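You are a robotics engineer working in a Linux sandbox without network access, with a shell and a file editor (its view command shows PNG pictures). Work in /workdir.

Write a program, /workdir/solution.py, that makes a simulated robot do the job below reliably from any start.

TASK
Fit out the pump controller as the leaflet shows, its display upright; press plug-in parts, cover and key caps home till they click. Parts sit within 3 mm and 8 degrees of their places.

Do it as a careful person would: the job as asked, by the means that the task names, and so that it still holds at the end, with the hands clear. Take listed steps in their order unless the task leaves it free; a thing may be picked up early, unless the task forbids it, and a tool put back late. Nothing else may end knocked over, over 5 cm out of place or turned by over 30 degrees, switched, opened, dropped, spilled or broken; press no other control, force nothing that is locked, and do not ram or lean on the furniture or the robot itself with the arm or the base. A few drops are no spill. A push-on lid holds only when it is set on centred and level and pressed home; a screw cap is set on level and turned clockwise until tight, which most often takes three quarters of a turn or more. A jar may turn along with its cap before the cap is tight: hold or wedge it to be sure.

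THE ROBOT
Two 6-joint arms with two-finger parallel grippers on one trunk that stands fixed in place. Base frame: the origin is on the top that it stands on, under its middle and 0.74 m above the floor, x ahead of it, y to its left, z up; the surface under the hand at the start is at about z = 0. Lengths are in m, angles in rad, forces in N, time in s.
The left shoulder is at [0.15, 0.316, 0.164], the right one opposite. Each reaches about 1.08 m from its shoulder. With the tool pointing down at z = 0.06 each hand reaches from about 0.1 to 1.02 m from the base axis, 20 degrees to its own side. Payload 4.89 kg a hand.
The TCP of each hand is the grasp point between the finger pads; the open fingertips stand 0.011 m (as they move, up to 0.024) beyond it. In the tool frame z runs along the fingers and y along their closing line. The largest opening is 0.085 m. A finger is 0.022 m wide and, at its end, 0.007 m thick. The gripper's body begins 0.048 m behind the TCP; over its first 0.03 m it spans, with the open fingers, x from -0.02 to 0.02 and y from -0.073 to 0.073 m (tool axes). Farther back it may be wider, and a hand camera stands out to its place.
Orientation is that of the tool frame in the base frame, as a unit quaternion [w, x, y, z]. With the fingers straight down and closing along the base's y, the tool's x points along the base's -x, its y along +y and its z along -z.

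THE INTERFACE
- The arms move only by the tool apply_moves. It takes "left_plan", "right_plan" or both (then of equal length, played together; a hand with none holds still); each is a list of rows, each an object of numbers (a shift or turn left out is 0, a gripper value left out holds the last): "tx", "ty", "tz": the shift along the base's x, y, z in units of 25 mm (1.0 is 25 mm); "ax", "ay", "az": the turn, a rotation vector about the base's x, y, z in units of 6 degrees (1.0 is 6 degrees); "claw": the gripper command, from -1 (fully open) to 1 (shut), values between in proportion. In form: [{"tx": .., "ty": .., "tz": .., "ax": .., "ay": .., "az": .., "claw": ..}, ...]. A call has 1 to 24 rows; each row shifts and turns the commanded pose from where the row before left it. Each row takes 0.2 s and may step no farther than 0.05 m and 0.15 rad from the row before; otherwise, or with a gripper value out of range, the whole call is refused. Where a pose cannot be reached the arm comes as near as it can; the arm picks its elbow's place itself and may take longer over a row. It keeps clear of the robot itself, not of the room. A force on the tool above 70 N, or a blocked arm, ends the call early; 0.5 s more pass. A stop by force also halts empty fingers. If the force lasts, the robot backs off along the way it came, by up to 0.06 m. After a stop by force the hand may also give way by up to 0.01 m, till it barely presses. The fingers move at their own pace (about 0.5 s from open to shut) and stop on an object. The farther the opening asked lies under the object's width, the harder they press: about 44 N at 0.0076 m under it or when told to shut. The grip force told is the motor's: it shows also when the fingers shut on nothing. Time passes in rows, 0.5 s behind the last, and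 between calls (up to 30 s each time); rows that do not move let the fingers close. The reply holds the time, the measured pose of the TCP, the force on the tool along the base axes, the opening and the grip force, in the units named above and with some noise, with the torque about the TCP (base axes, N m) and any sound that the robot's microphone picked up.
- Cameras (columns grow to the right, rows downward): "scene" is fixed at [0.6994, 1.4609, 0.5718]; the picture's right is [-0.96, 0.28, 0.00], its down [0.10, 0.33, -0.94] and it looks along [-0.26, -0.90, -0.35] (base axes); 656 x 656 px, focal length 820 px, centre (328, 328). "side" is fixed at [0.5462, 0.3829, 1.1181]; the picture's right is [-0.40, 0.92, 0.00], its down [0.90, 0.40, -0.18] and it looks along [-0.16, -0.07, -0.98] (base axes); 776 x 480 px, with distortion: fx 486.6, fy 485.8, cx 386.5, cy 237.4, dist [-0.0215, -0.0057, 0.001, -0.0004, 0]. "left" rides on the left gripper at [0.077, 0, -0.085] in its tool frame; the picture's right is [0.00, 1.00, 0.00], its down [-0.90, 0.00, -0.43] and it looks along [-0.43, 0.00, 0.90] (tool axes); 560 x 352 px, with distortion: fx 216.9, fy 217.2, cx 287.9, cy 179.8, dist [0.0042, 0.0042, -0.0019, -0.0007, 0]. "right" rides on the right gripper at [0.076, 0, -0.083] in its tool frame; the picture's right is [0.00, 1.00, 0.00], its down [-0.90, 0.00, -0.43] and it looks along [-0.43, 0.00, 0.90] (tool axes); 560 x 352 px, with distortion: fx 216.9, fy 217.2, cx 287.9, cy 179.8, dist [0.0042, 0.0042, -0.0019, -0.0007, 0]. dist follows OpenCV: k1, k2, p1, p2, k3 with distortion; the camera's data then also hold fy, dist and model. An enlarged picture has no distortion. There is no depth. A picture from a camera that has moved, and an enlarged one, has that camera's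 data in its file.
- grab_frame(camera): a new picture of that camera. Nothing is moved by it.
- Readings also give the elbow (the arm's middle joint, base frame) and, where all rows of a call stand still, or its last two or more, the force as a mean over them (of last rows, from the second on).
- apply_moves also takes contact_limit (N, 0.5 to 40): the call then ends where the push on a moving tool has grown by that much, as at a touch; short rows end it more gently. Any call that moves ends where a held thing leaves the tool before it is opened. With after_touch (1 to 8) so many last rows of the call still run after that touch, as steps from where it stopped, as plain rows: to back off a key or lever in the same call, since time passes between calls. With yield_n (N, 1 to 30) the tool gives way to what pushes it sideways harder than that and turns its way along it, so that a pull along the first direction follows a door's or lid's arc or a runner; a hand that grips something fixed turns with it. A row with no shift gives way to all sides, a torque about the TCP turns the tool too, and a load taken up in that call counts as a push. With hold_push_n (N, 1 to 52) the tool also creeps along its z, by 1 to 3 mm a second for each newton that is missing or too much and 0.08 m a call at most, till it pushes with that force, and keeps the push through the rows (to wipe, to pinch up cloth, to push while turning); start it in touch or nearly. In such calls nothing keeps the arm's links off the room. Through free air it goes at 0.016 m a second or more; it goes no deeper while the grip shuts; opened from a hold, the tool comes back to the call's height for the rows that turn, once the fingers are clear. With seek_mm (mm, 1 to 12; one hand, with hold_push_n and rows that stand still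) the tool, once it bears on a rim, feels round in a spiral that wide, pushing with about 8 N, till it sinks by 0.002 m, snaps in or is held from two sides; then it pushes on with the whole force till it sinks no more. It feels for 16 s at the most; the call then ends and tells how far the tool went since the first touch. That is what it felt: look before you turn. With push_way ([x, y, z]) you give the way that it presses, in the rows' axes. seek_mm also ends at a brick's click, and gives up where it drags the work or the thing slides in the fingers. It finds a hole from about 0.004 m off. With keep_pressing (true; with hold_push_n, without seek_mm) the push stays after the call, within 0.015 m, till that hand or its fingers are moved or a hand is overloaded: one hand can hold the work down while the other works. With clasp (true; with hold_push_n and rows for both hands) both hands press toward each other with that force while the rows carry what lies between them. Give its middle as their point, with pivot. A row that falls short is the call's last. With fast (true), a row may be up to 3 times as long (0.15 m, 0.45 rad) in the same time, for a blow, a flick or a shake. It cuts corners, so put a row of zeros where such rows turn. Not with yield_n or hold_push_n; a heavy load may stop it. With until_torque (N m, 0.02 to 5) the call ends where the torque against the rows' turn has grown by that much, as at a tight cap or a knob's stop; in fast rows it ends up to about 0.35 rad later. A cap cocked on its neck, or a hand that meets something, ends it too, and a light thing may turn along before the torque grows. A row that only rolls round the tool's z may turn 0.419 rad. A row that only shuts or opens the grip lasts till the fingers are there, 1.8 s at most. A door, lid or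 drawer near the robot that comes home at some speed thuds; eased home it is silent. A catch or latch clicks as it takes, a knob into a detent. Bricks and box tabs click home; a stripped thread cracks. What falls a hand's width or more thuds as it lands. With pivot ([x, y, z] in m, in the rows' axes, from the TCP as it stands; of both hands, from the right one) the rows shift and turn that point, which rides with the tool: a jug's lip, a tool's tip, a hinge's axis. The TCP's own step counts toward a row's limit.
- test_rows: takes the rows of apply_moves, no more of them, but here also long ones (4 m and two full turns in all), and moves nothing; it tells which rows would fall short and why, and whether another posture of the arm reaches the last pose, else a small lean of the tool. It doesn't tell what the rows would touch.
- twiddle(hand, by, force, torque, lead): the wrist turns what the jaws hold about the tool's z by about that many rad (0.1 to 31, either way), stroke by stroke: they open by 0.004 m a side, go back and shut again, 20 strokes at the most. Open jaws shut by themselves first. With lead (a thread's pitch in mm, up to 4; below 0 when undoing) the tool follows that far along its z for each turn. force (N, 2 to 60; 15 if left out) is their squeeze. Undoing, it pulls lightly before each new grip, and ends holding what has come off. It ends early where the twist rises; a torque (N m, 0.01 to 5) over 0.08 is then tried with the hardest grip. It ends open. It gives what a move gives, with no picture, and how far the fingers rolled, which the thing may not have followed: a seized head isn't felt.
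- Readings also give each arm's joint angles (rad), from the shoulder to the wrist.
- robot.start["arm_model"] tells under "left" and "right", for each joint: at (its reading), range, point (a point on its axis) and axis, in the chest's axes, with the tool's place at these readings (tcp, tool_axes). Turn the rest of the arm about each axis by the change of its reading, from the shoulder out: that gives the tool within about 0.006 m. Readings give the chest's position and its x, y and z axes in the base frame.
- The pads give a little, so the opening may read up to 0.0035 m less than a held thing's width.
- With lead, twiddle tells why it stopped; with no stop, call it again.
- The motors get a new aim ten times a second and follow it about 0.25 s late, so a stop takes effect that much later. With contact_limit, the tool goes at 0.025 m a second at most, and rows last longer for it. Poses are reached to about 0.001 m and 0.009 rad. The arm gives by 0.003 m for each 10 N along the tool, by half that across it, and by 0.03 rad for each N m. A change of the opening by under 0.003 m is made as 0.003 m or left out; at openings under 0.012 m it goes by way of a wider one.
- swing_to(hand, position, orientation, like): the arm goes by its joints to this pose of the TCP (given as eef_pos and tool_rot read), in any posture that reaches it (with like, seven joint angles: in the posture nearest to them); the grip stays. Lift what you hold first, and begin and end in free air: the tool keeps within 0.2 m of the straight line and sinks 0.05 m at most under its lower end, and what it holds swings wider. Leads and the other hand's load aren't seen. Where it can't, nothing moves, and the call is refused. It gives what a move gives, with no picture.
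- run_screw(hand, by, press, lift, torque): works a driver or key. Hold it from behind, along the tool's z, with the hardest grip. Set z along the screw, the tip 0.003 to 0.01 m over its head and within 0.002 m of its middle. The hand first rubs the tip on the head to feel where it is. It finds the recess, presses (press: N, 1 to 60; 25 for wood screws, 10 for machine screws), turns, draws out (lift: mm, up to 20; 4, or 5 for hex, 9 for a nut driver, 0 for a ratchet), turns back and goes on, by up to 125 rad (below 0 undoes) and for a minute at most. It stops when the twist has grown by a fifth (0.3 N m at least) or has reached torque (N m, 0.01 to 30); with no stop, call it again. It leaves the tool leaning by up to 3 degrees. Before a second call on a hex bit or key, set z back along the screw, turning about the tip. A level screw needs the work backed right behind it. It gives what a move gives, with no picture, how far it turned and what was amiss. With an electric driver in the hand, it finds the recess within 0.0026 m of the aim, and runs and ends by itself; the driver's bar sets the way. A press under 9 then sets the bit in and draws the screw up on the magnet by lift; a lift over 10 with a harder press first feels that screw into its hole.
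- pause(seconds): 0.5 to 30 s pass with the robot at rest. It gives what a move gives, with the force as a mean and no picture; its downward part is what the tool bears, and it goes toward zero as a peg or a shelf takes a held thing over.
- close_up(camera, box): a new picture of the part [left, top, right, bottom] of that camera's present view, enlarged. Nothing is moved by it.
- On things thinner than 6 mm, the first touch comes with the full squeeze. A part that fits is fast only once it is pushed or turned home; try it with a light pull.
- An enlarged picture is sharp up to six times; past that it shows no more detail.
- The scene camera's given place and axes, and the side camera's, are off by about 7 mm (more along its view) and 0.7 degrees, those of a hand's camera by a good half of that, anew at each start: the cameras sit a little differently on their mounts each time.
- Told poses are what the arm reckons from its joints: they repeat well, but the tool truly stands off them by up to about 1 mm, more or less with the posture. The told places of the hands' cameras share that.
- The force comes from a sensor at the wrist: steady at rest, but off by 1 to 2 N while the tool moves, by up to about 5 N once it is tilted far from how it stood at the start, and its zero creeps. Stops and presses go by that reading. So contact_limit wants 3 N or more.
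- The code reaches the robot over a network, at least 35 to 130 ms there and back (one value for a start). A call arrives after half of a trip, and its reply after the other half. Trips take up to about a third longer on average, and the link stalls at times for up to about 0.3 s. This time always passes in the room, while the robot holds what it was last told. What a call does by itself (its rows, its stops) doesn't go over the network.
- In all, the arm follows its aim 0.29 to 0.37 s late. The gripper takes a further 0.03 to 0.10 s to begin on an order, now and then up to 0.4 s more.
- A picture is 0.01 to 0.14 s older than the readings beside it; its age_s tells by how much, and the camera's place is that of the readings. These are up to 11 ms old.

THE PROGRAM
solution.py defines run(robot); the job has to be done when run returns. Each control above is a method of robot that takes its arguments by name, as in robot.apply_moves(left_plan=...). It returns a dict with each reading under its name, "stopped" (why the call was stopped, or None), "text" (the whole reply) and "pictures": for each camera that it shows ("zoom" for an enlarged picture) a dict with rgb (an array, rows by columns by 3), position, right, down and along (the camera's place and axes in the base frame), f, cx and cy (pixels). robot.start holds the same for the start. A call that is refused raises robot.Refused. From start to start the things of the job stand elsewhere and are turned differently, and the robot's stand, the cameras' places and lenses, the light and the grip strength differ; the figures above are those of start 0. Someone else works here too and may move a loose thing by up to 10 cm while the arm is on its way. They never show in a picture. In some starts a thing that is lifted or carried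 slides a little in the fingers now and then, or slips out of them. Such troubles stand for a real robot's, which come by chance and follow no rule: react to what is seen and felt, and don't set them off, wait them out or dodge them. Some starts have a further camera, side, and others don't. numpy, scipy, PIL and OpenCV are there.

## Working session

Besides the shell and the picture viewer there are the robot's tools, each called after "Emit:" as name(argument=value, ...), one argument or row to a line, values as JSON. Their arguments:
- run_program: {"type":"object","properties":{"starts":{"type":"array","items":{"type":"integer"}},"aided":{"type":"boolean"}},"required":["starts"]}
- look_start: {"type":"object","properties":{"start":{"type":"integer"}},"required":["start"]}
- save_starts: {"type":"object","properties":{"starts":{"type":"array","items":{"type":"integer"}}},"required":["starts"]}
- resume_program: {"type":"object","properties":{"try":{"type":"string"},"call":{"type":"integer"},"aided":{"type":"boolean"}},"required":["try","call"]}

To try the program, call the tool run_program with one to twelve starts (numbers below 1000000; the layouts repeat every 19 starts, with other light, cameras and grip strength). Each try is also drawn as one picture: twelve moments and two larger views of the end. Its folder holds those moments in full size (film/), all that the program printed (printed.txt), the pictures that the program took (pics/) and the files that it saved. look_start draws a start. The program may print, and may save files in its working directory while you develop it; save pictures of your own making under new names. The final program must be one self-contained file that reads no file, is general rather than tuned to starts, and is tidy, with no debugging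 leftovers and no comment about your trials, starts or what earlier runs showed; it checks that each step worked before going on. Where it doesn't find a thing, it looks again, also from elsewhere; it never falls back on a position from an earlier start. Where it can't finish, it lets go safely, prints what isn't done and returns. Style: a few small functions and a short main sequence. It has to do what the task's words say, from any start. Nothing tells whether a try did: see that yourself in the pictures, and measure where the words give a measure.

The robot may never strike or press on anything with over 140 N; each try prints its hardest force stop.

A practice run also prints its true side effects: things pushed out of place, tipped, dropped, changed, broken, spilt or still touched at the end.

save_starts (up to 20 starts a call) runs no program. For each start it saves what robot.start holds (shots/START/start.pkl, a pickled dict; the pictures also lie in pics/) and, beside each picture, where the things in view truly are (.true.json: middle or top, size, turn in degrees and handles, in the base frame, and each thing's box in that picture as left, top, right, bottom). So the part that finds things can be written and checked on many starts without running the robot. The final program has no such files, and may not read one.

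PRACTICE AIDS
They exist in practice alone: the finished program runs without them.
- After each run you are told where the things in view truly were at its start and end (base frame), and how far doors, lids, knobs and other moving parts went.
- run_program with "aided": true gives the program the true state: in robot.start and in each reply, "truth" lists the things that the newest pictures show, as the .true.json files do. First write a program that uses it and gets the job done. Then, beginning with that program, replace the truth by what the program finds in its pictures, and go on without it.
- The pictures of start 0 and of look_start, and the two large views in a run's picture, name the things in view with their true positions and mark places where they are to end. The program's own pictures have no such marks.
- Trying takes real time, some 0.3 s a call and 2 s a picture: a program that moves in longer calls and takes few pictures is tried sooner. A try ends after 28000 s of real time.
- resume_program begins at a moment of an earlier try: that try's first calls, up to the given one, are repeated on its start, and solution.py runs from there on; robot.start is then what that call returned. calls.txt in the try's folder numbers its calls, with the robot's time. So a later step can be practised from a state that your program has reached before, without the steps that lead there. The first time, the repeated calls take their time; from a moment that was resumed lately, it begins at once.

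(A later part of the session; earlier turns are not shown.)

View /workdir/v/a.jpg

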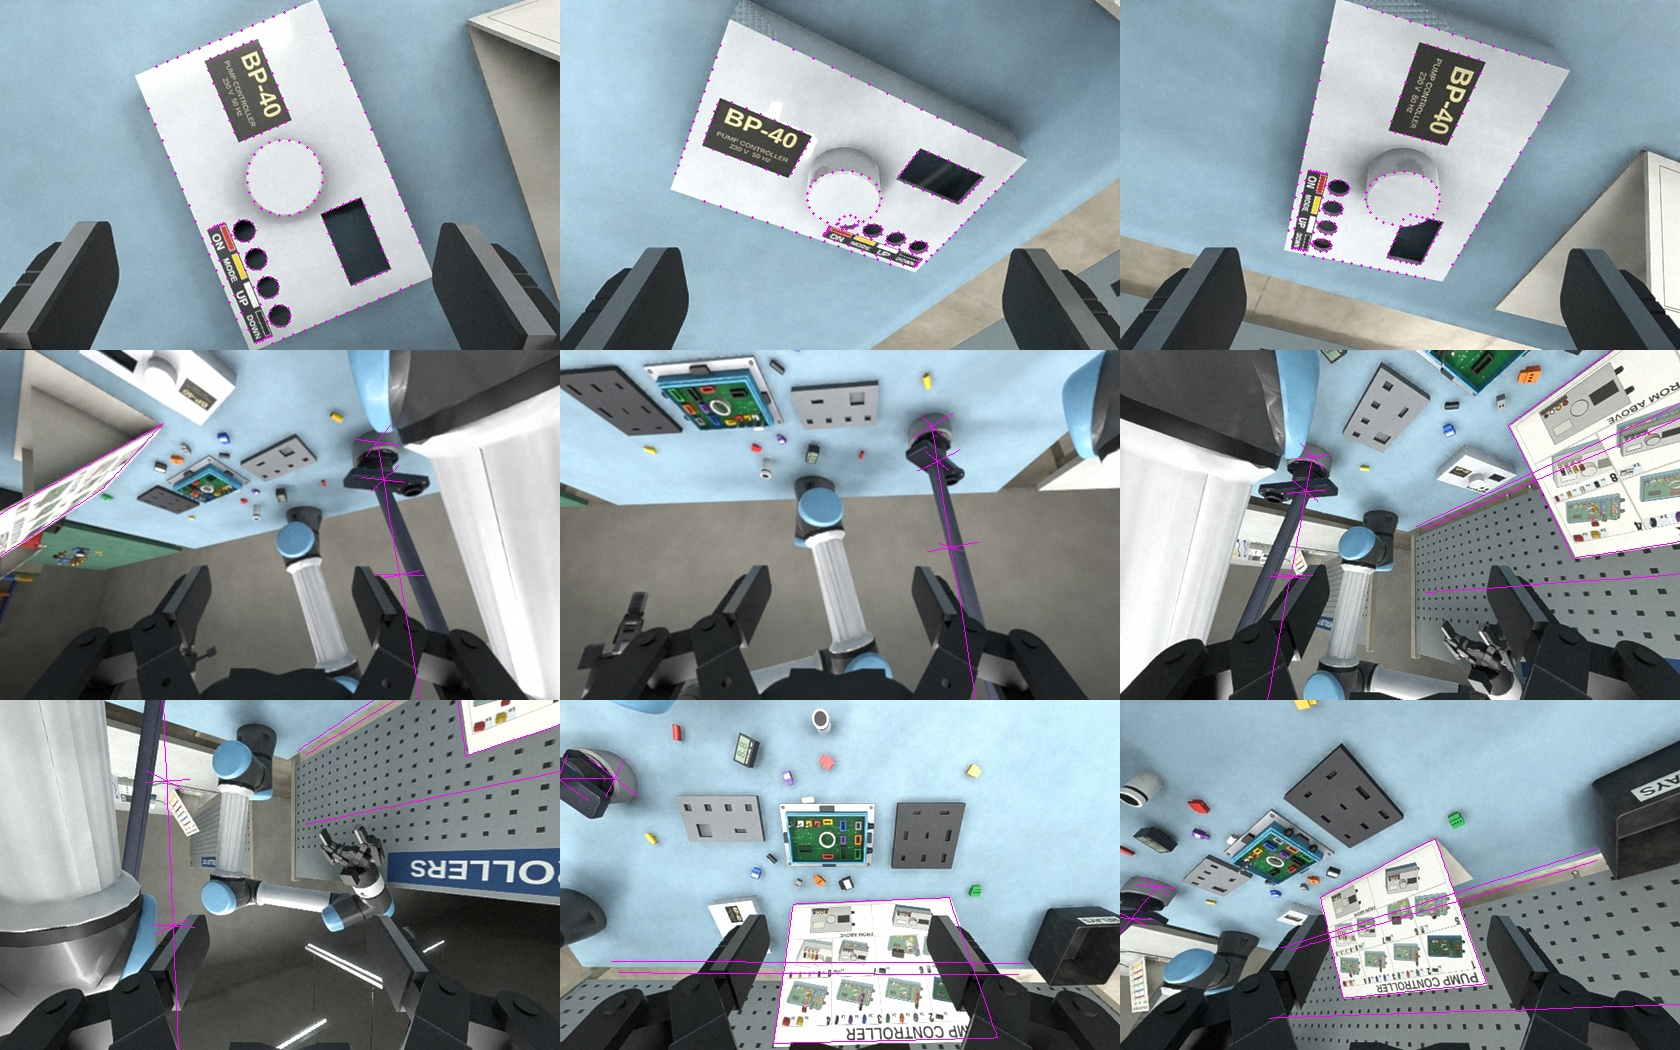

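```bash
cd /workdir && ls && ls dev runs && cat dev/x0.py && cat lst.py
```

```text
dev
lst.py
pics
runs
shots
solution.py
start0
v
dev:
fit2.pkl
g1.py
g2.py
g3.py
g4.py
g5.py
g6.py
g7.py
g8.py
geo.py
log5.pkl
log6.pkl
log7.pkl
mosaic.py
sheet.py
t1.py
x0.py

runs:
002_start0
003_start0
004_start0
005_start0
006_start0
007_start0
import numpy as np, cv2, pickle, time
from scipy.spatial.transform import Rotation as Rot
def rot_of(q): return Rot.from_quat([q[1],q[2],q[3],q[0]]).as_matrix()
def quat_of(R):
    x,y,z,w=Rot.from_matrix(R).as_quat(); return [float(w),float(x),float(y),float(z)]
def rz(a): return Rot.from_rotvec([0,0,a]).as_matrix()
def ry(a): return Rot.from_rotvec([0,a,0]).as_matrix()
def rx(a): return Rot.from_rotvec([a,0,0]).as_matrix()
DOWN=np.diag([-1.,1,-1])
class X:
    def __init__(s,robot): s.r=robot; s.last=robot.start; s.n=0
    def pose(s,h): return np.array(s.last[h+'_eef_pos']), rot_of(s.last[h+'_tool_rot'])
    def go(s,h,p,R=None,claw=None,step=0.04,**kw):
        p0,R0=s.pose(h)
        if R is None: R=R0
        d=np.array(p)-p0; w=Rot.from_matrix(R@R0.T).as_rotvec()
        n=int(max(1,np.ceil(np.linalg.norm(d)/step),np.ceil(np.linalg.norm(w)/0.14)))
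        row=dict(zip(['tx','ty','tz','ax','ay','az'],map(float,[*(d/n/0.025),*(w/n/np.radians(6))])))
        if claw is not None: row['claw']=claw
        while n>0:
            s.last=s.r.apply_moves(**{h+'_plan':[row]*min(n,24)},**kw); n-=24
            if s.last['stopped']: print('stopped',s.last['stopped']); break
        return s.last
    def swing(s,h,p,R,like=None):
        kw={} if like is None else {'like':like}
        s.last=s.r.swing_to(hand=h,position=[float(v) for v in p],orientation=quat_of(R),**kw); return s.last
    def look_pose(s,target,dist,yaw,pitch):
        """camera at dist from target, looking pitch from straight down toward heading yaw"""
        R=rz(yaw)@ry(np.radians(25.5)-pitch)@DOWN
        along=R@np.array([-0.431,0,0.902])
        return np.array(target)-dist*along-R@np.array([0.077,0,-0.085]),R
    def zoom(s,h,k,u=287.9,v=179.8,name=None):
        u=np.clip(u,280/k,560-280/k); v=np.clip(v,176/k,352-176/k)
        r=s.r.close_up(camera=h,box=[int(u-280/k),int(v-176/k),int(u+280/k),int(v+176/k)])
        return r['pictures']['zoom']
    def at(s,h,k,P,tag):
        """zoom k around world point P, stored with the readings"""
        p,R=s.pose(h)
        if h in('left','right'):
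            c=p+R@np.array([0.077,0,-0.085]); d=R.T@(np.array(P)-c)
            z=d@[-0.431,0,0.902]; u=287.9+217*d[1]/z; v=179.8+217*(d@[-0.902,0,-0.431])/z
        pic=s.zoom(h,k,u,v)
        pic['tag']=tag; pic['read']={k:v for k,v in s.last.items() if k not in('pictures','text')}
        s.log=getattr(s,'log',[])+[pic]
    def save(s): pickle.dump(s.log,open('log.pkl','wb'))
import json,glob,pickle,sys
def truth(s):
    T={}
    for f in glob.glob(f'shots/{s}/pics/*.true.json'):
        for t in json.load(open(f))['things']: T[t['name']]=t
    return T
if __name__=='__main__':
  for s in map(int,sys.argv[1:]):
    T=truth(s)
    d=pickle.load(open(f'shots/{s}/start.pkl','rb'))
    print('==',s,d['left_eef_pos'],d['right_eef_pos'],list(d['pictures']), d['arm_model']['left']['point'][0],d['arm_model']['right']['point'][0])
    out=[]
    for n,t in T.items():
        small=max(t['size'])<0.04 and t['size'][0]<0.025
        odd=(small and (t['tilt']!=90 or t['foot_top_z'][0]>0.001)) or (not small and t['tilt']!=0)
        if odd or max(t['size'])>0.1: out.append(f"{n}{t['centre']} y{t['yaw']} t{t['tilt']}")
    print('   ',len(T),'; '.join(out))
```

View /workdir/start0/pics/000_side.png

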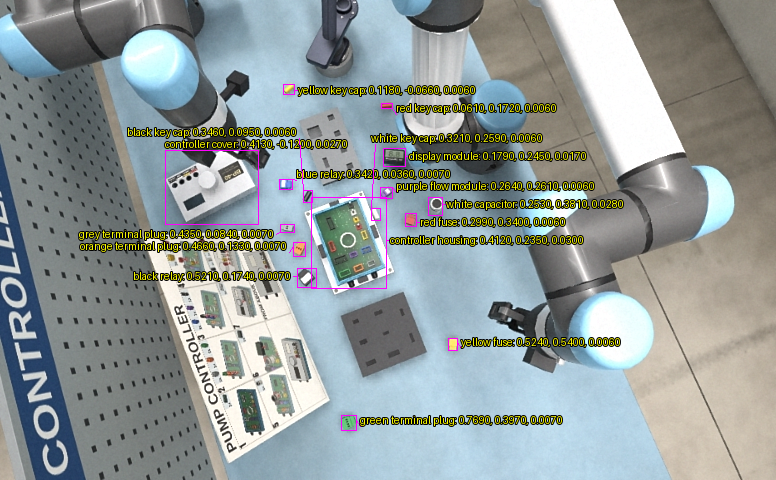

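```bash
cd /workdir && cat dev/geo.py && cat dev/g5.py | head -120 && cat dev/sheet.py && cat solution.py | tail -80
```

```text
import numpy as np, cv2, pickle
from scipy.spatial.transform import Rotation as Rot
from scipy.optimize import least_squares
from scipy.ndimage import map_coordinates
from sheet import sheet
FW=[10.]
def rv(w): return Rot.from_rotvec(w).as_matrix()
def rz(a): return rv([0,0,a])
def cam(p,he,vo=np.zeros(6)):
    R=np.array([p['right'],p['down'],p['along']]).T
    u,_,vt=np.linalg.svd(R); R=u@vt
    return R@rv(he[3:6]+vo[3:6]), p['position']+R@(he[:3]+vo[:3])
def proj(p,Rt,P,fs=1):
    d=(P-Rt[1])@Rt[0]
    return np.stack([p['f']*fs*d[:,0]/d[:,2]+p['cx'],p['f']*fs*d[:,1]/d[:,2]+p['cy']],1)
def seg(a,b,n):
    a,b=np.array(a,float),np.array(b,float); s=np.linspace(0.12,0.88,n)[:,None]
    return np.hstack([a+(b-a)*s,np.tile((b-a)/np.linalg.norm(b-a),(n,1))])
def rect(x,y,w,h,z,n=6):
    c=[(x-w/2,y-h/2,z),(x+w/2,y-h/2,z),(x+w/2,y+h/2,z),(x-w/2,y+h/2,z)]
    return np.vstack([seg(c[i],c[(i+1)%4],n) for i in range(4)])
def circ(x,y,d,z,n=24):
    a=np.arange(n)*2*np.pi/n
    return np.stack([x+d/2*np.cos(a),y+d/2*np.sin(a),z+0*a,-np.sin(a),np.cos(a),0*a],1)
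def search(img,uv,nrm,r,sig=None):
    s=np.arange(-r-1,r+1.01,0.5); tan=nrm[:,::-1]*[1,-1]
    prof=0
    for o in (-2,0,2):
        q=uv[:,None]+nrm[:,None]*s[None,:,None]+tan[:,None]*o
        prof=prof+cv2.remap(img,q[...,0].astype('f4'),q[...,1].astype('f4'),cv2.INTER_LINEAR,borderMode=cv2.BORDER_REPLICATE)/3
    g=np.linalg.norm(prof[:,2:]-prof[:,:-2],axis=2); s=s[1:-1]
    w=g*np.exp(-0.5*(s/(sig or r*0.7))**2)
    w[:,1:-1]*=(g[:,1:-1]>=g[:,:-2])&(g[:,1:-1]>=g[:,2:]); w[:,0]=w[:,-1]=0
    k=np.clip(w.argmax(1),1,len(s)-2); i=np.arange(len(uv))
    a,b,c=g[i,k-1],g[i,k],g[i,k+1]
    off=s[k]+0.5*np.clip(0.5*(a-c)/np.minimum(a-2*b+c,-1e-6),-1,1)
    ok=(uv[:,0]>r)&(uv[:,0]<img.shape[1]-r)&(uv[:,1]>r)&(uv[:,1]<img.shape[0]-r)&(w[i,k]>0)&(b>6)
    return off,ok
def fit(L,model,par,free,radii,verbose=True,he=None,fit_he=True,per_view=False,sig_view=(0.0004,0.001)):
    """model(par,campos)->points(mm, Nx6) in world; par dict"""
    he=np.zeros(7) if he is None else he.copy()
    keys=list(free); poses=sorted({tuple(np.round(p['position'],3)) for p in L}); 
    ids=[int(np.argmin([np.linalg.norm(p['position']-q) for q in poses])) for p in L]
    vo=np.zeros((len(poses),6))
    for p in L: p.setdefault('img',cv2.GaussianBlur(p['rgb'].astype('f4'),(0,0),0.8))
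    for rad in radii:
        obs=[]; M=model(par)
        for p,j in zip(L,ids):
            Rt=cam(p,he,vo[j]); uv=proj(p,Rt,M[:,:3],1+he[6]); t=proj(p,Rt,M[:,:3]+1e-4*M[:,3:6],1+he[6])-uv
            n=t[:,::-1]*[1,-1]/np.linalg.norm(t,axis=1)[:,None]
            mmpx=np.linalg.norm(M[:,:3].mean(0)-Rt[1])*1000/p['f']
            off,ok=search(p['img'],uv,n,max(2,round(rad/mmpx)))
            if M.shape[1]>6:
                v=Rt[1]-M[:,:3]; v/=np.linalg.norm(v,axis=1)[:,None]
                f1=(v*M[:,6:9]).sum(1); f2=(v*M[:,9:12]).sum(1)
                ok&=(np.maximum(f1,f2)>0.05)
            obs.append((ok,(uv+n*off[:,None])[ok],n[ok],mmpx))
        def res(x):
            q=dict(par); q.update(zip(keys,x[:len(keys)])); h=x[len(keys):len(keys)+7]*1e-3 if fit_he else he
            v=x[len(keys)+7:].reshape(-1,6)*1e-3 if per_view else vo
            M=model(q)
            r=[((proj(p,cam(p,h,v[j]),M[ok,:3],1+h[6])-uv)*n).sum(1)*m for p,j,(ok,uv,n,m) in zip(L,ids,obs)]
            pri=[(x[:len(keys)]-x0[:len(keys)])*0.01,x[len(keys):len(keys)+7]*[.01,.01,.01,.01,.01,.01,FW[0]]]
            if per_view: pri.append((v/np.repeat(sig_view,3)).ravel()*0.15)
            return np.concatenate(r+pri)
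        x0=np.concatenate([[par[k] for k in keys],he*1e3,vo.ravel()*1e3 if per_view else []])
        s=least_squares(res,x0,loss='cauchy',f_scale=max(rad/5,0.12),max_nfev=8,diff_step=None,x_scale=1.0)
        par=dict(par); par.update(zip(keys,s.x[:len(keys)]))
        if fit_he: he=s.x[len(keys):len(keys)+7]*1e-3
        if per_view: vo=s.x[len(keys)+7:].reshape(-1,6)*1e-3
        if verbose: print(rad,len(s.fun),'med',np.median(np.abs(s.fun)).round(3),'he',(he*1e3).round(2))
    for p,j in zip(L,ids): p['vo']=vo[j]
    return par,he,vo
def draw(p,he,M,k=1):
    im=cv2.resize(p['rgb'],None,fx=k,fy=k,interpolation=cv2.INTER_CUBIC)
    for u,v in (proj(p,cam(p,he,p.get('vo',np.zeros(6))),M[:,:3],1+he[6])+0.5)*k-0.5:
        if abs(u)<5e3 and abs(v)<5e3: cv2.circle(im,(int(round(u)),int(round(v))),1,(255,0,255),-1)
    return im
def world(M,x,y,z,yaw,R=None):
    R=rz(np.radians(yaw))@(np.eye(3) if R is None else R); M=M.copy()
    M[:,:3]=(M[:,:3]@R.T+[x,y,z])/1000
    for i in range(3,M.shape[1],3): M[:,i:i+3]=M[:,i:i+3]@R.T
    return M
from geo import *
A=pickle.load(open('log5.pkl','rb')); _,he,_=pickle.load(open('fit2.pkl','rb'))
def box(w,h,z0,z1,n=8,skip_top=False):
    out=[]; c=np.array([0,0,(z0+z1)/2]); hs=np.array([w,h,z1-z0])/2
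    for a in range(3):
        b,d=(a+1)%3,(a+2)%3
        for s in(-1,1):
            for t in(-1,1):
                e=np.eye(3); m=c+s*hs[b]*e[b]+t*hs[d]*e[d]
                if skip_top and a!=2 and m[2]>c[2]: continue
                out.append(np.hstack([seg(m-hs[a]*e[a],m+hs[a]*e[a],n),np.tile(s*e[b],(n,1)),np.tile(t*e[d],(n,1))]))
    return np.vstack(out)
def face(w,z0,z1,x,n=5):
    c=[(x,-w/2,z0),(x,w/2,z0),(x,w/2,z1),(x,-w/2,z1)]
    M=np.vstack([seg(c[i],c[(i+1)%4],n) for i in range(4)]); return np.hstack([M,np.tile([1,0,0,1,0,0],(len(M),1))])
def model(q):
    M=[box(q['T'],q['W'],q['h'],q['L']),box(q['t'],q['w'],0,q['h'],5,True)]
    if 'lw' in q: M.append(face(q['lw'],q['l0'],q['l1'],q['T']/2))
    M=np.vstack(M); M[:,2]-=14
    return world(M,q['X'],q['Y'],q['Z'],q['yaw'],rv([0,-np.pi/2,0]))
P=dict(green=(769,397,14,24,29,8,20),orange=(466,133,14,19,29,8,15),greyp=(435,84,14,14,29,6.8,11),relay=(521,174,14,29,33,9,24),purple=(264,261,12,16,27,5,12),blue=(342,36,13,21,27,7,17),rfuse=(299,340,12,22,25,5,18),yfuse=(524,540,12,18,25,5,14))
ims=[]
for k,(X,Y,T,W,Ln,t,w) in P.items():
    L=[p for p in A if p['tag']==k]; best=None
    for p in L:
        p['img']=cv2.GaussianBlur(p['rgb'].astype('f4'),(0,0),0.8); g=cv2.GaussianBlur(p['img'],(0,0),3)
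        p['g']=np.minimum(np.sqrt((cv2.Sobel(g,-1,1,0)**2+cv2.Sobel(g,-1,0,1)**2).sum(2)),40)
    for yaw in range(0,360,4):
      for dx in(-1,0,1):
       for dy in(-1,0,1):
        q=dict(X=X+dx,Y=Y+dy,Z=T/2+1,yaw=yaw,T=T,W=W,L=Ln,h=9.5,t=t,w=w); M=model(q); s=0
        for p in L:
            Rt=cam(p,he); v=Rt[1]-M[:,:3]; ok=np.maximum((v*M[:,6:9]).sum(1),(v*M[:,9:]).sum(1))>0
            uv=proj(p,Rt,M[ok,:3]); s+=map_coordinates(p['g'],uv.T[::-1],order=0).mean()
        if best is None or s>best[0]: best=s,q
    q=best[1]
    if k in('relay','purple','blue'): q.update(lw=W*0.75,l0=9.5+(Ln-9.5)*0.25,l1=9.5+(Ln-9.5)*0.75)
    q,_,_=fit(L,model,q,['X','Y','Z','yaw'],[2,1.5],False,he,False,True)
    q,_,vo=fit(L,model,q,list(q),[1.5,1,0.7],False,he,False,True)
    print(k,{a:round(float(b),1) for a,b in q.items()})
    ims+=[draw(p,he,model(q))[40:320,140:420] for p in L]
sheet(ims,6,'../v/a.jpg')
import cv2,numpy as np,pickle,sys
def sheet(ims,cols,name,w=None):
    if w: ims=[cv2.resize(i,(w,int(i.shape[0]*w/i.shape[1])),interpolation=cv2.INTER_AREA) for i in ims]
    H=max(i.shape[0] for i in ims); W=max(i.shape[1] for i in ims)
    out=np.zeros((H*((len(ims)+cols-1)//cols),W*cols,3),np.uint8)
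    for k,i in enumerate(ims): out[k//cols*H:k//cols*H+i.shape[0],k%cols*W:k%cols*W+i.shape[1]]=i
    cv2.imwrite(name,out[...,::-1])
def rx(a): return Rot.from_rotvec([a,0,0]).as_matrix()
DOWN=np.diag([-1.,1,-1])
class X:
    def __init__(s,robot): s.r=robot; s.last=robot.start; s.n=0
    def pose(s,h): return np.array(s.last[h+'_eef_pos']), rot_of(s.last[h+'_tool_rot'])
    def go(s,h,p,R=None,claw=None,step=0.04,**kw):
        p0,R0=s.pose(h)
        if R is None: R=R0
        d=np.array(p)-p0; w=Rot.from_matrix(R@R0.T).as_rotvec()
        n=int(max(1,np.ceil(np.linalg.norm(d)/step),np.ceil(np.linalg.norm(w)/0.14)))
        row=dict(zip(['tx','ty','tz','ax','ay','az'],map(float,[*(d/n/0.025),*(w/n/np.radians(6))])))
        if claw is not None: row['claw']=claw
        while n>0:
            s.last=s.r.apply_moves(**{h+'_plan':[row]*min(n,24)},**kw); n-=24
            if s.last['stopped']: print('stopped',s.last['stopped']); break
        return s.last
    def swing(s,h,p,R,like=None):
        kw={} if like is None else {'like':like}
        s.last=s.r.swing_to(hand=h,position=[float(v) for v in p],orientation=quat_of(R),**kw); return s.last
    def look_pose(s,target,dist,yaw,pitch):
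        """camera at dist from target, looking pitch from straight down toward heading yaw"""
        R=rz(yaw)@ry(np.radians(25.5)-pitch)@DOWN
        along=R@np.array([-0.431,0,0.902])
        return np.array(target)-dist*along-R@np.array([0.077,0,-0.085]),R
    def zoom(s,h,k,u=287.9,v=179.8,name=None):
        u=np.clip(u,280/k,560-280/k); v=np.clip(v,176/k,352-176/k)
        r=s.r.close_up(camera=h,box=[int(u-280/k),int(v-176/k),int(u+280/k),int(v+176/k)])
        return r['pictures']['zoom']
    def at(s,h,k,P,tag):
        """zoom k around world point P, stored with the readings"""
        p,R=s.pose(h)
        if h in('left','right'):
            c=p+R@np.array([0.077,0,-0.085]); d=R.T@(np.array(P)-c)
            z=d@[-0.431,0,0.902]; u=287.9+217*d[1]/z; v=179.8+217*(d@[-0.902,0,-0.431])/z
        pic=s.zoom(h,k,u,v)
        pic['tag']=tag; pic['read']={k:v for k,v in s.last.items() if k not in('pictures','text')}
        s.log=getattr(s,'log',[])+[pic]
    def save(s): pickle.dump(s.log,open('log.pkl','wb'))
def tip(w): return (11+np.sqrt(57.5**2-(w/2-5.7)**2)-44)/1000
def run(robot):
    x=X(robot); D=np.radians; x.log=[]; h='left'
    def show(tag):
        r=x.last; print(tag,r['t'],r['left_eef_pos'],r['left_ft_force'],r['left_width'],r['left_grasp_force'],r['stopped'],{k:v for k,v in r.items() if not k.startswith(('left','right','chest')) and k not in('t','text','pictures','stopped')})
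    def scene(P,tag,k=6):
        c=robot.start['pictures']['scene']; d=np.array(P)-c['position']
        u=c['f']*(d@c['right'])/(d@c['along'])+c['cx']; v=c['f']*(d@c['down'])/(d@c['along'])+c['cy']; s=328/k
        pic=robot.close_up(camera='scene',box=[int(u-s),int(v-s),int(u+s),int(v+s)])['pictures']['zoom']
        pic['tag']=tag; pic['read']={}; x.log.append(pic)
    claw=lambda w:1-w/42.5
    x.go('right',[0.3,-0.35,0.35])
    # how the arm settles
    p=np.array([0.5,0.5,0.1]); x.go(h,p,DOWN)
    for d in [0,0,0.3,0.3,0.3,0.3,-0.3,-0.3,-0.3,-0.3,-0.3,0,5,-5,5,-5]:
        x.last=robot.apply_moves(left_plan=[{'tx':d/25}]); q,S=x.pose(h); print(d,np.round((q-p)*1e3,1),np.round(Rot.from_matrix(S@DOWN.T).as_rotvec()*1e3))
    u=np.array([np.cos(D(199.9)),np.sin(D(199.9)),0]); foot=np.array([0.524,0.540,0])-0.0125*u
    R=rz(D(19.9))@ry(-D(35))@DOWN; F=foot+0.0125*u+[0,0,0.0083]; P=F-tip(18)*R[:,2]
    x.go(h,P-0.04*R[:,2],R,claw=claw(30)); x.at(h,4,F,'a')
    x.go(h,P,R,contact_limit=5); show('down'); scene(F,'s')
    x.last=robot.apply_moves(left_plan=[{'claw':1}]); show('shut'); x.at(h,4,F,'a')
    x.go(h,P+[0,0,0.04]); show('up')
    R2=rz(D(19.9))@ry(D(55))@DOWN; F2=np.array([0.524,0.54,0.0125]); P2=F2-tip(18)*R2[:,2]
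    x.go(h,P2+[0,0,0.03],R2); x.go(h,P2+[0,0,0.005],R2); show('over'); x.at(h,4,F2,'a')
    x.go(h,P2-[0,0,0.003],R2,step=0.001,contact_limit=3); show('touch'); scene(F2,'s')
    x.last=robot.apply_moves(left_plan=[{'claw':claw(30)}]); show('open')
    x.go(h,x.pose(h)[0]-0.04*R2[:,2]); scene(F2,'s'); x.at(h,4,F2,'a')
    c=F2-0.0023*u*-1; c[2]=0
    for sgn in (1,):
        R3=rz(D(19.9+90-180))@DOWN
        x.go(h,[c[0],c[1],0.09],R3,claw=claw(24)); x.at(h,4,F2,'a')
        x.go(h,[c[0],c[1],0.013+tip(12)],R3,contact_limit=5); show('down'); x.at(h,4,F2,'a')
        x.last=robot.apply_moves(left_plan=[{'claw':1}]); show('shut'); x.at(h,4,F2,'a')
    x.go(h,[c[0],c[1],0.11]);x.at(h,4,[c[0],c[1],0.085],'a')
    S=np.array([0.4066,0.2303,0])+rz(D(-135))@[-0.002,-0.03955,0]; R4=rz(D(-135))@DOWN
    z=0.030+0.013+tip(12)
    x.go(h,S+[0,0,0.11],R4); x.go(h,S+[0,0,z+0.005],R4); show('above'); x.at(h,4,S+[0,0,0.035],'a')
    x.go(h,S+[0,0,z-0.012],R4,step=0.001,contact_limit=5); show('touch'); x.at(h,4,S+[0,0,0.035],'a')
    x.last=robot.apply_moves(left_plan=[{}]*10,hold_push_n=30,seek_mm=3); show('seek'); print(x.last['text'][-600:]); x.at(h,4,S+[0,0,0.035],'a')
    x.last=robot.apply_moves(left_plan=[{'claw':claw(20)}]); show('open')
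    x.go(h,S+[0,0,0.11],R4); x.at(h,4,S+[0,0,0.035],'a')
    x.save()
```

```bash
cd /workdir && python3 -c "
import pickle
d=pickle.load(open('shots/0/start.pkl','rb'))
print(d.keys())
print(d['arm_model'])
for k,p in d['pictures'].items(): print(k,{a:b for a,b in p.items() if a!='rgb'})
"; cat shots/0/pics/000_side.true.json | head -c 1500; ls v | head -100
```

```text
dict_keys(['stopped', 'text', 't', 'left_eef_pos', 'left_tool_rot', 'left_ft_force', 'left_moment', 'left_width', 'left_grasp_force', 'left_joint angles', 'left_elbow', 'right_eef_pos', 'right_tool_rot', 'right_ft_force', 'right_moment', 'right_width', 'right_grasp_force', 'right_joint angles', 'right_elbow', 'chest position', 'chest axes', 'pictures', 'arm_model'])
{'left': {'at': [-0.71436, -0.18309, 0.0, 1.71461, 1.53292, 1.57062, -0.71384], 'range': [[-2.96706, 2.96706], [-1.65806, 1.95477], [0.0, 0.0], [0.03491, 2.86234], [-1.15192, 4.76475], [-2.96706, 2.96706], [-3.05433, 3.05433]], 'point': [[0.06, 0.42, 0.0], [0.1504, 0.3157, 0.0], [0.1504, 0.3157, 0.0], [0.0061, 0.364, 0.4179], [0.3021, 0.6206, 0.4333], [0.3853, 0.5247, 0.4333], [0.4609, 0.5902, 0.3335]], 'axis': [[0.0, 0.0, -1.0], [-0.6551, 0.7556, 0.0], [0.0, 0.0, 0.0], [-0.6551, 0.7556, 0.0], [0.6551, -0.7556, 0.0], [0.7556, 0.6551, 0.0015], [-0.0012, -0.0008, 1.0]], 'slides': [False, False, False, False, False, False, False], 'tcp': [0.4611, 0.5904, 0.1914], 'tool_axes': [[-1.0, -0.0005, -0.0012], [-0.0005, 1.0, 0.0008], [0.0012, 0.0008, -1.0]]}, 'right': {'at': [0.70354, 0.1199, 0.0, 1.46677, 1.5865, 1.5708, 0.70302], 'range': [[-2.96706, 2.96706], [-1.65806, 1.95477], [0.0, 0.0], [0.03491, 2.86234], [-1.15192, 4.76475], [-2.96706, 2.96706], [-3.05433, 3.05433]], 'point': [[0.06, -0.42, 0.0], [-0.0293, -0.3148, 0.0], [-0.0293, -0.3148, 0.0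], [0.0942, -0.3818, 0.422], [0.3931, -0.1282, 0.4158], [0.3109, -0.0314, 0.4158], [0.3872, 0.0333, 0.3158]], 'axis': [[0.0, 0.0, 1.0], [-0.6469, 0.7625, 0.0], [0.0, 0.0, 0.0], [-0.6469, 0.7625, 0.0], [0.6469, -0.7625, 0.0], [-0.7625, -0.6469, 0.0], [0.0, 0.0, -1.0]], 'slides': [False, False, False, False, False, False, False], 'tcp': [0.3872, 0.0333, 0.1738], 'tool_axes': [[-1.0, -0.0005, 0.0], [-0.0005, 1.0, 0.0], [0.0, 0.0, -1.0]]}}
scene {'position': array([0.6994, 1.4609, 0.5718]), 'right': array([-0.9602,  0.2792,  0.    ]), 'down': array([ 0.0972,  0.3342, -0.9375]), 'along': array([-0.2617, -0.9002, -0.3481]), 'f': 819.8, 'cx': 328.0, 'cy': 328.0, 'age_s': 0.045}
right {'position': array([0.3103, 0.0331, 0.4205]), 'right': array([-0.001,  1.   ,  0.001]), 'down': array([9.026e-01, 4.000e-04, 4.305e-01]), 'along': array([ 0.4305,  0.0013, -0.9026]), 'f': 216.9, 'cx': 287.9, 'cy': 179.8, 'fy': 217.2, 'dist': array([ 0.0042,  0.0042, -0.0019, -0.0007,  0.    ]), 'model': 'radial', 'age_s': 0.026}
left {'position': array([0.3839, 0.5911, 0.4399]), 'right': array([-0.0013,  1.    ,  0.0018]), 'down': array([9.021e-01, 4.000e-04, 4.317e-01]), 'along': array([ 0.4317,  0.0021, -0.9021]), 'f': 216.9, 'cx': 287.9, 'cy': 179.8, 'fy': 217.2, 'dist': array([ 0.0042,  0.0042, -0.0019, -0.0007,  0.    ]), 'model': 'radial', 'age_s': 0.024}
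side {'position': array([0.5462, 0.3829, 1.1181]), 'right': array([-0.4019,  0.9157,  0.    ]), 'down': array([ 0.9013,  0.3956, -0.1766]), 'along': array([-0.1617, -0.071 , -0.9843]), 'f': 486.6, 'cx': 386.5, 'cy': 237.4, 'fy': 485.8, 'dist': array([-0.0215, -0.0057,  0.001 , -0.0004,  0.    ]), 'model': 'radial', 'age_s': 0.044}
{"time_s": 0.0, "things": [{"name": "white capacitor", "centre": [0.253, 0.381, 0.028], "size": [0.028, 0.028, 0.055], "yaw": -47.0, "tilt": 0, "foot_top_z": [0.0, 0.055], "box": [428, 197, 442, 215]}, {"name": "green terminal plug", "centre": [0.769, 0.397, 0.007], "size": [0.014, 0.024, 0.029], "yaw": 135.0, "tilt": 90, "foot_top_z": [0.0, 0.014], "box": [341, 415, 356, 430]}, {"name": "orange terminal plug", "centre": [0.466, 0.133, 0.007], "size": [0.014, 0.019, 0.029], "yaw": 178.0, "tilt": 90, "foot_top_z": [0.0, 0.014], "box": [293, 242, 305, 256]}, {"name": "grey terminal plug", "centre": [0.435, 0.084, 0.007], "size": [0.014, 0.014, 0.029], "yaw": -76.0, "tilt": 90, "foot_top_z": [0.0, 0.014], "box": [280, 224, 294, 232]}, {"name": "black relay", "centre": [0.521, 0.174, 0.007], "size": [0.014, 0.029, 0.033], "yaw": -114.0, "tilt": 90, "foot_top_z": [0.0, 0.014], "box": [297, 268, 316, 287]}, {"name": "purple flow module", "centre": [0.264, 0.261, 0.006], "size": [0.012, 0.016, 0.027], "yaw": -29.0, "tilt": 90, "foot_top_z": [0.0, 0.012], "box": [380, 187, 392, 198]}, {"name": "blue relay", "centre": [0.342, 0.036, 0.007], "size": [0.013, 0.021, 0.027], "yaw": 111.0, "tilt": 90, "foot_top_z": [0.0, 0.013], "box": [279, 179, 292, 189]}, {"name": "red fuse", "centre": [0.299, 0.34, 0.006], "size": [0.022, 0.012, 0.025], "yaw": 97.0, "tilt": 90, "foot_top_z": [0.0, 0.012], "box": [405, 213, 416, 226]}, {"name": "yellow fuse", "centre": [0.524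, 0.54, 0.006], "size": [0.0a.jpg
a.png
b.jpg
b.png
m0.jpg
m1.jpg
m2.jpg
```

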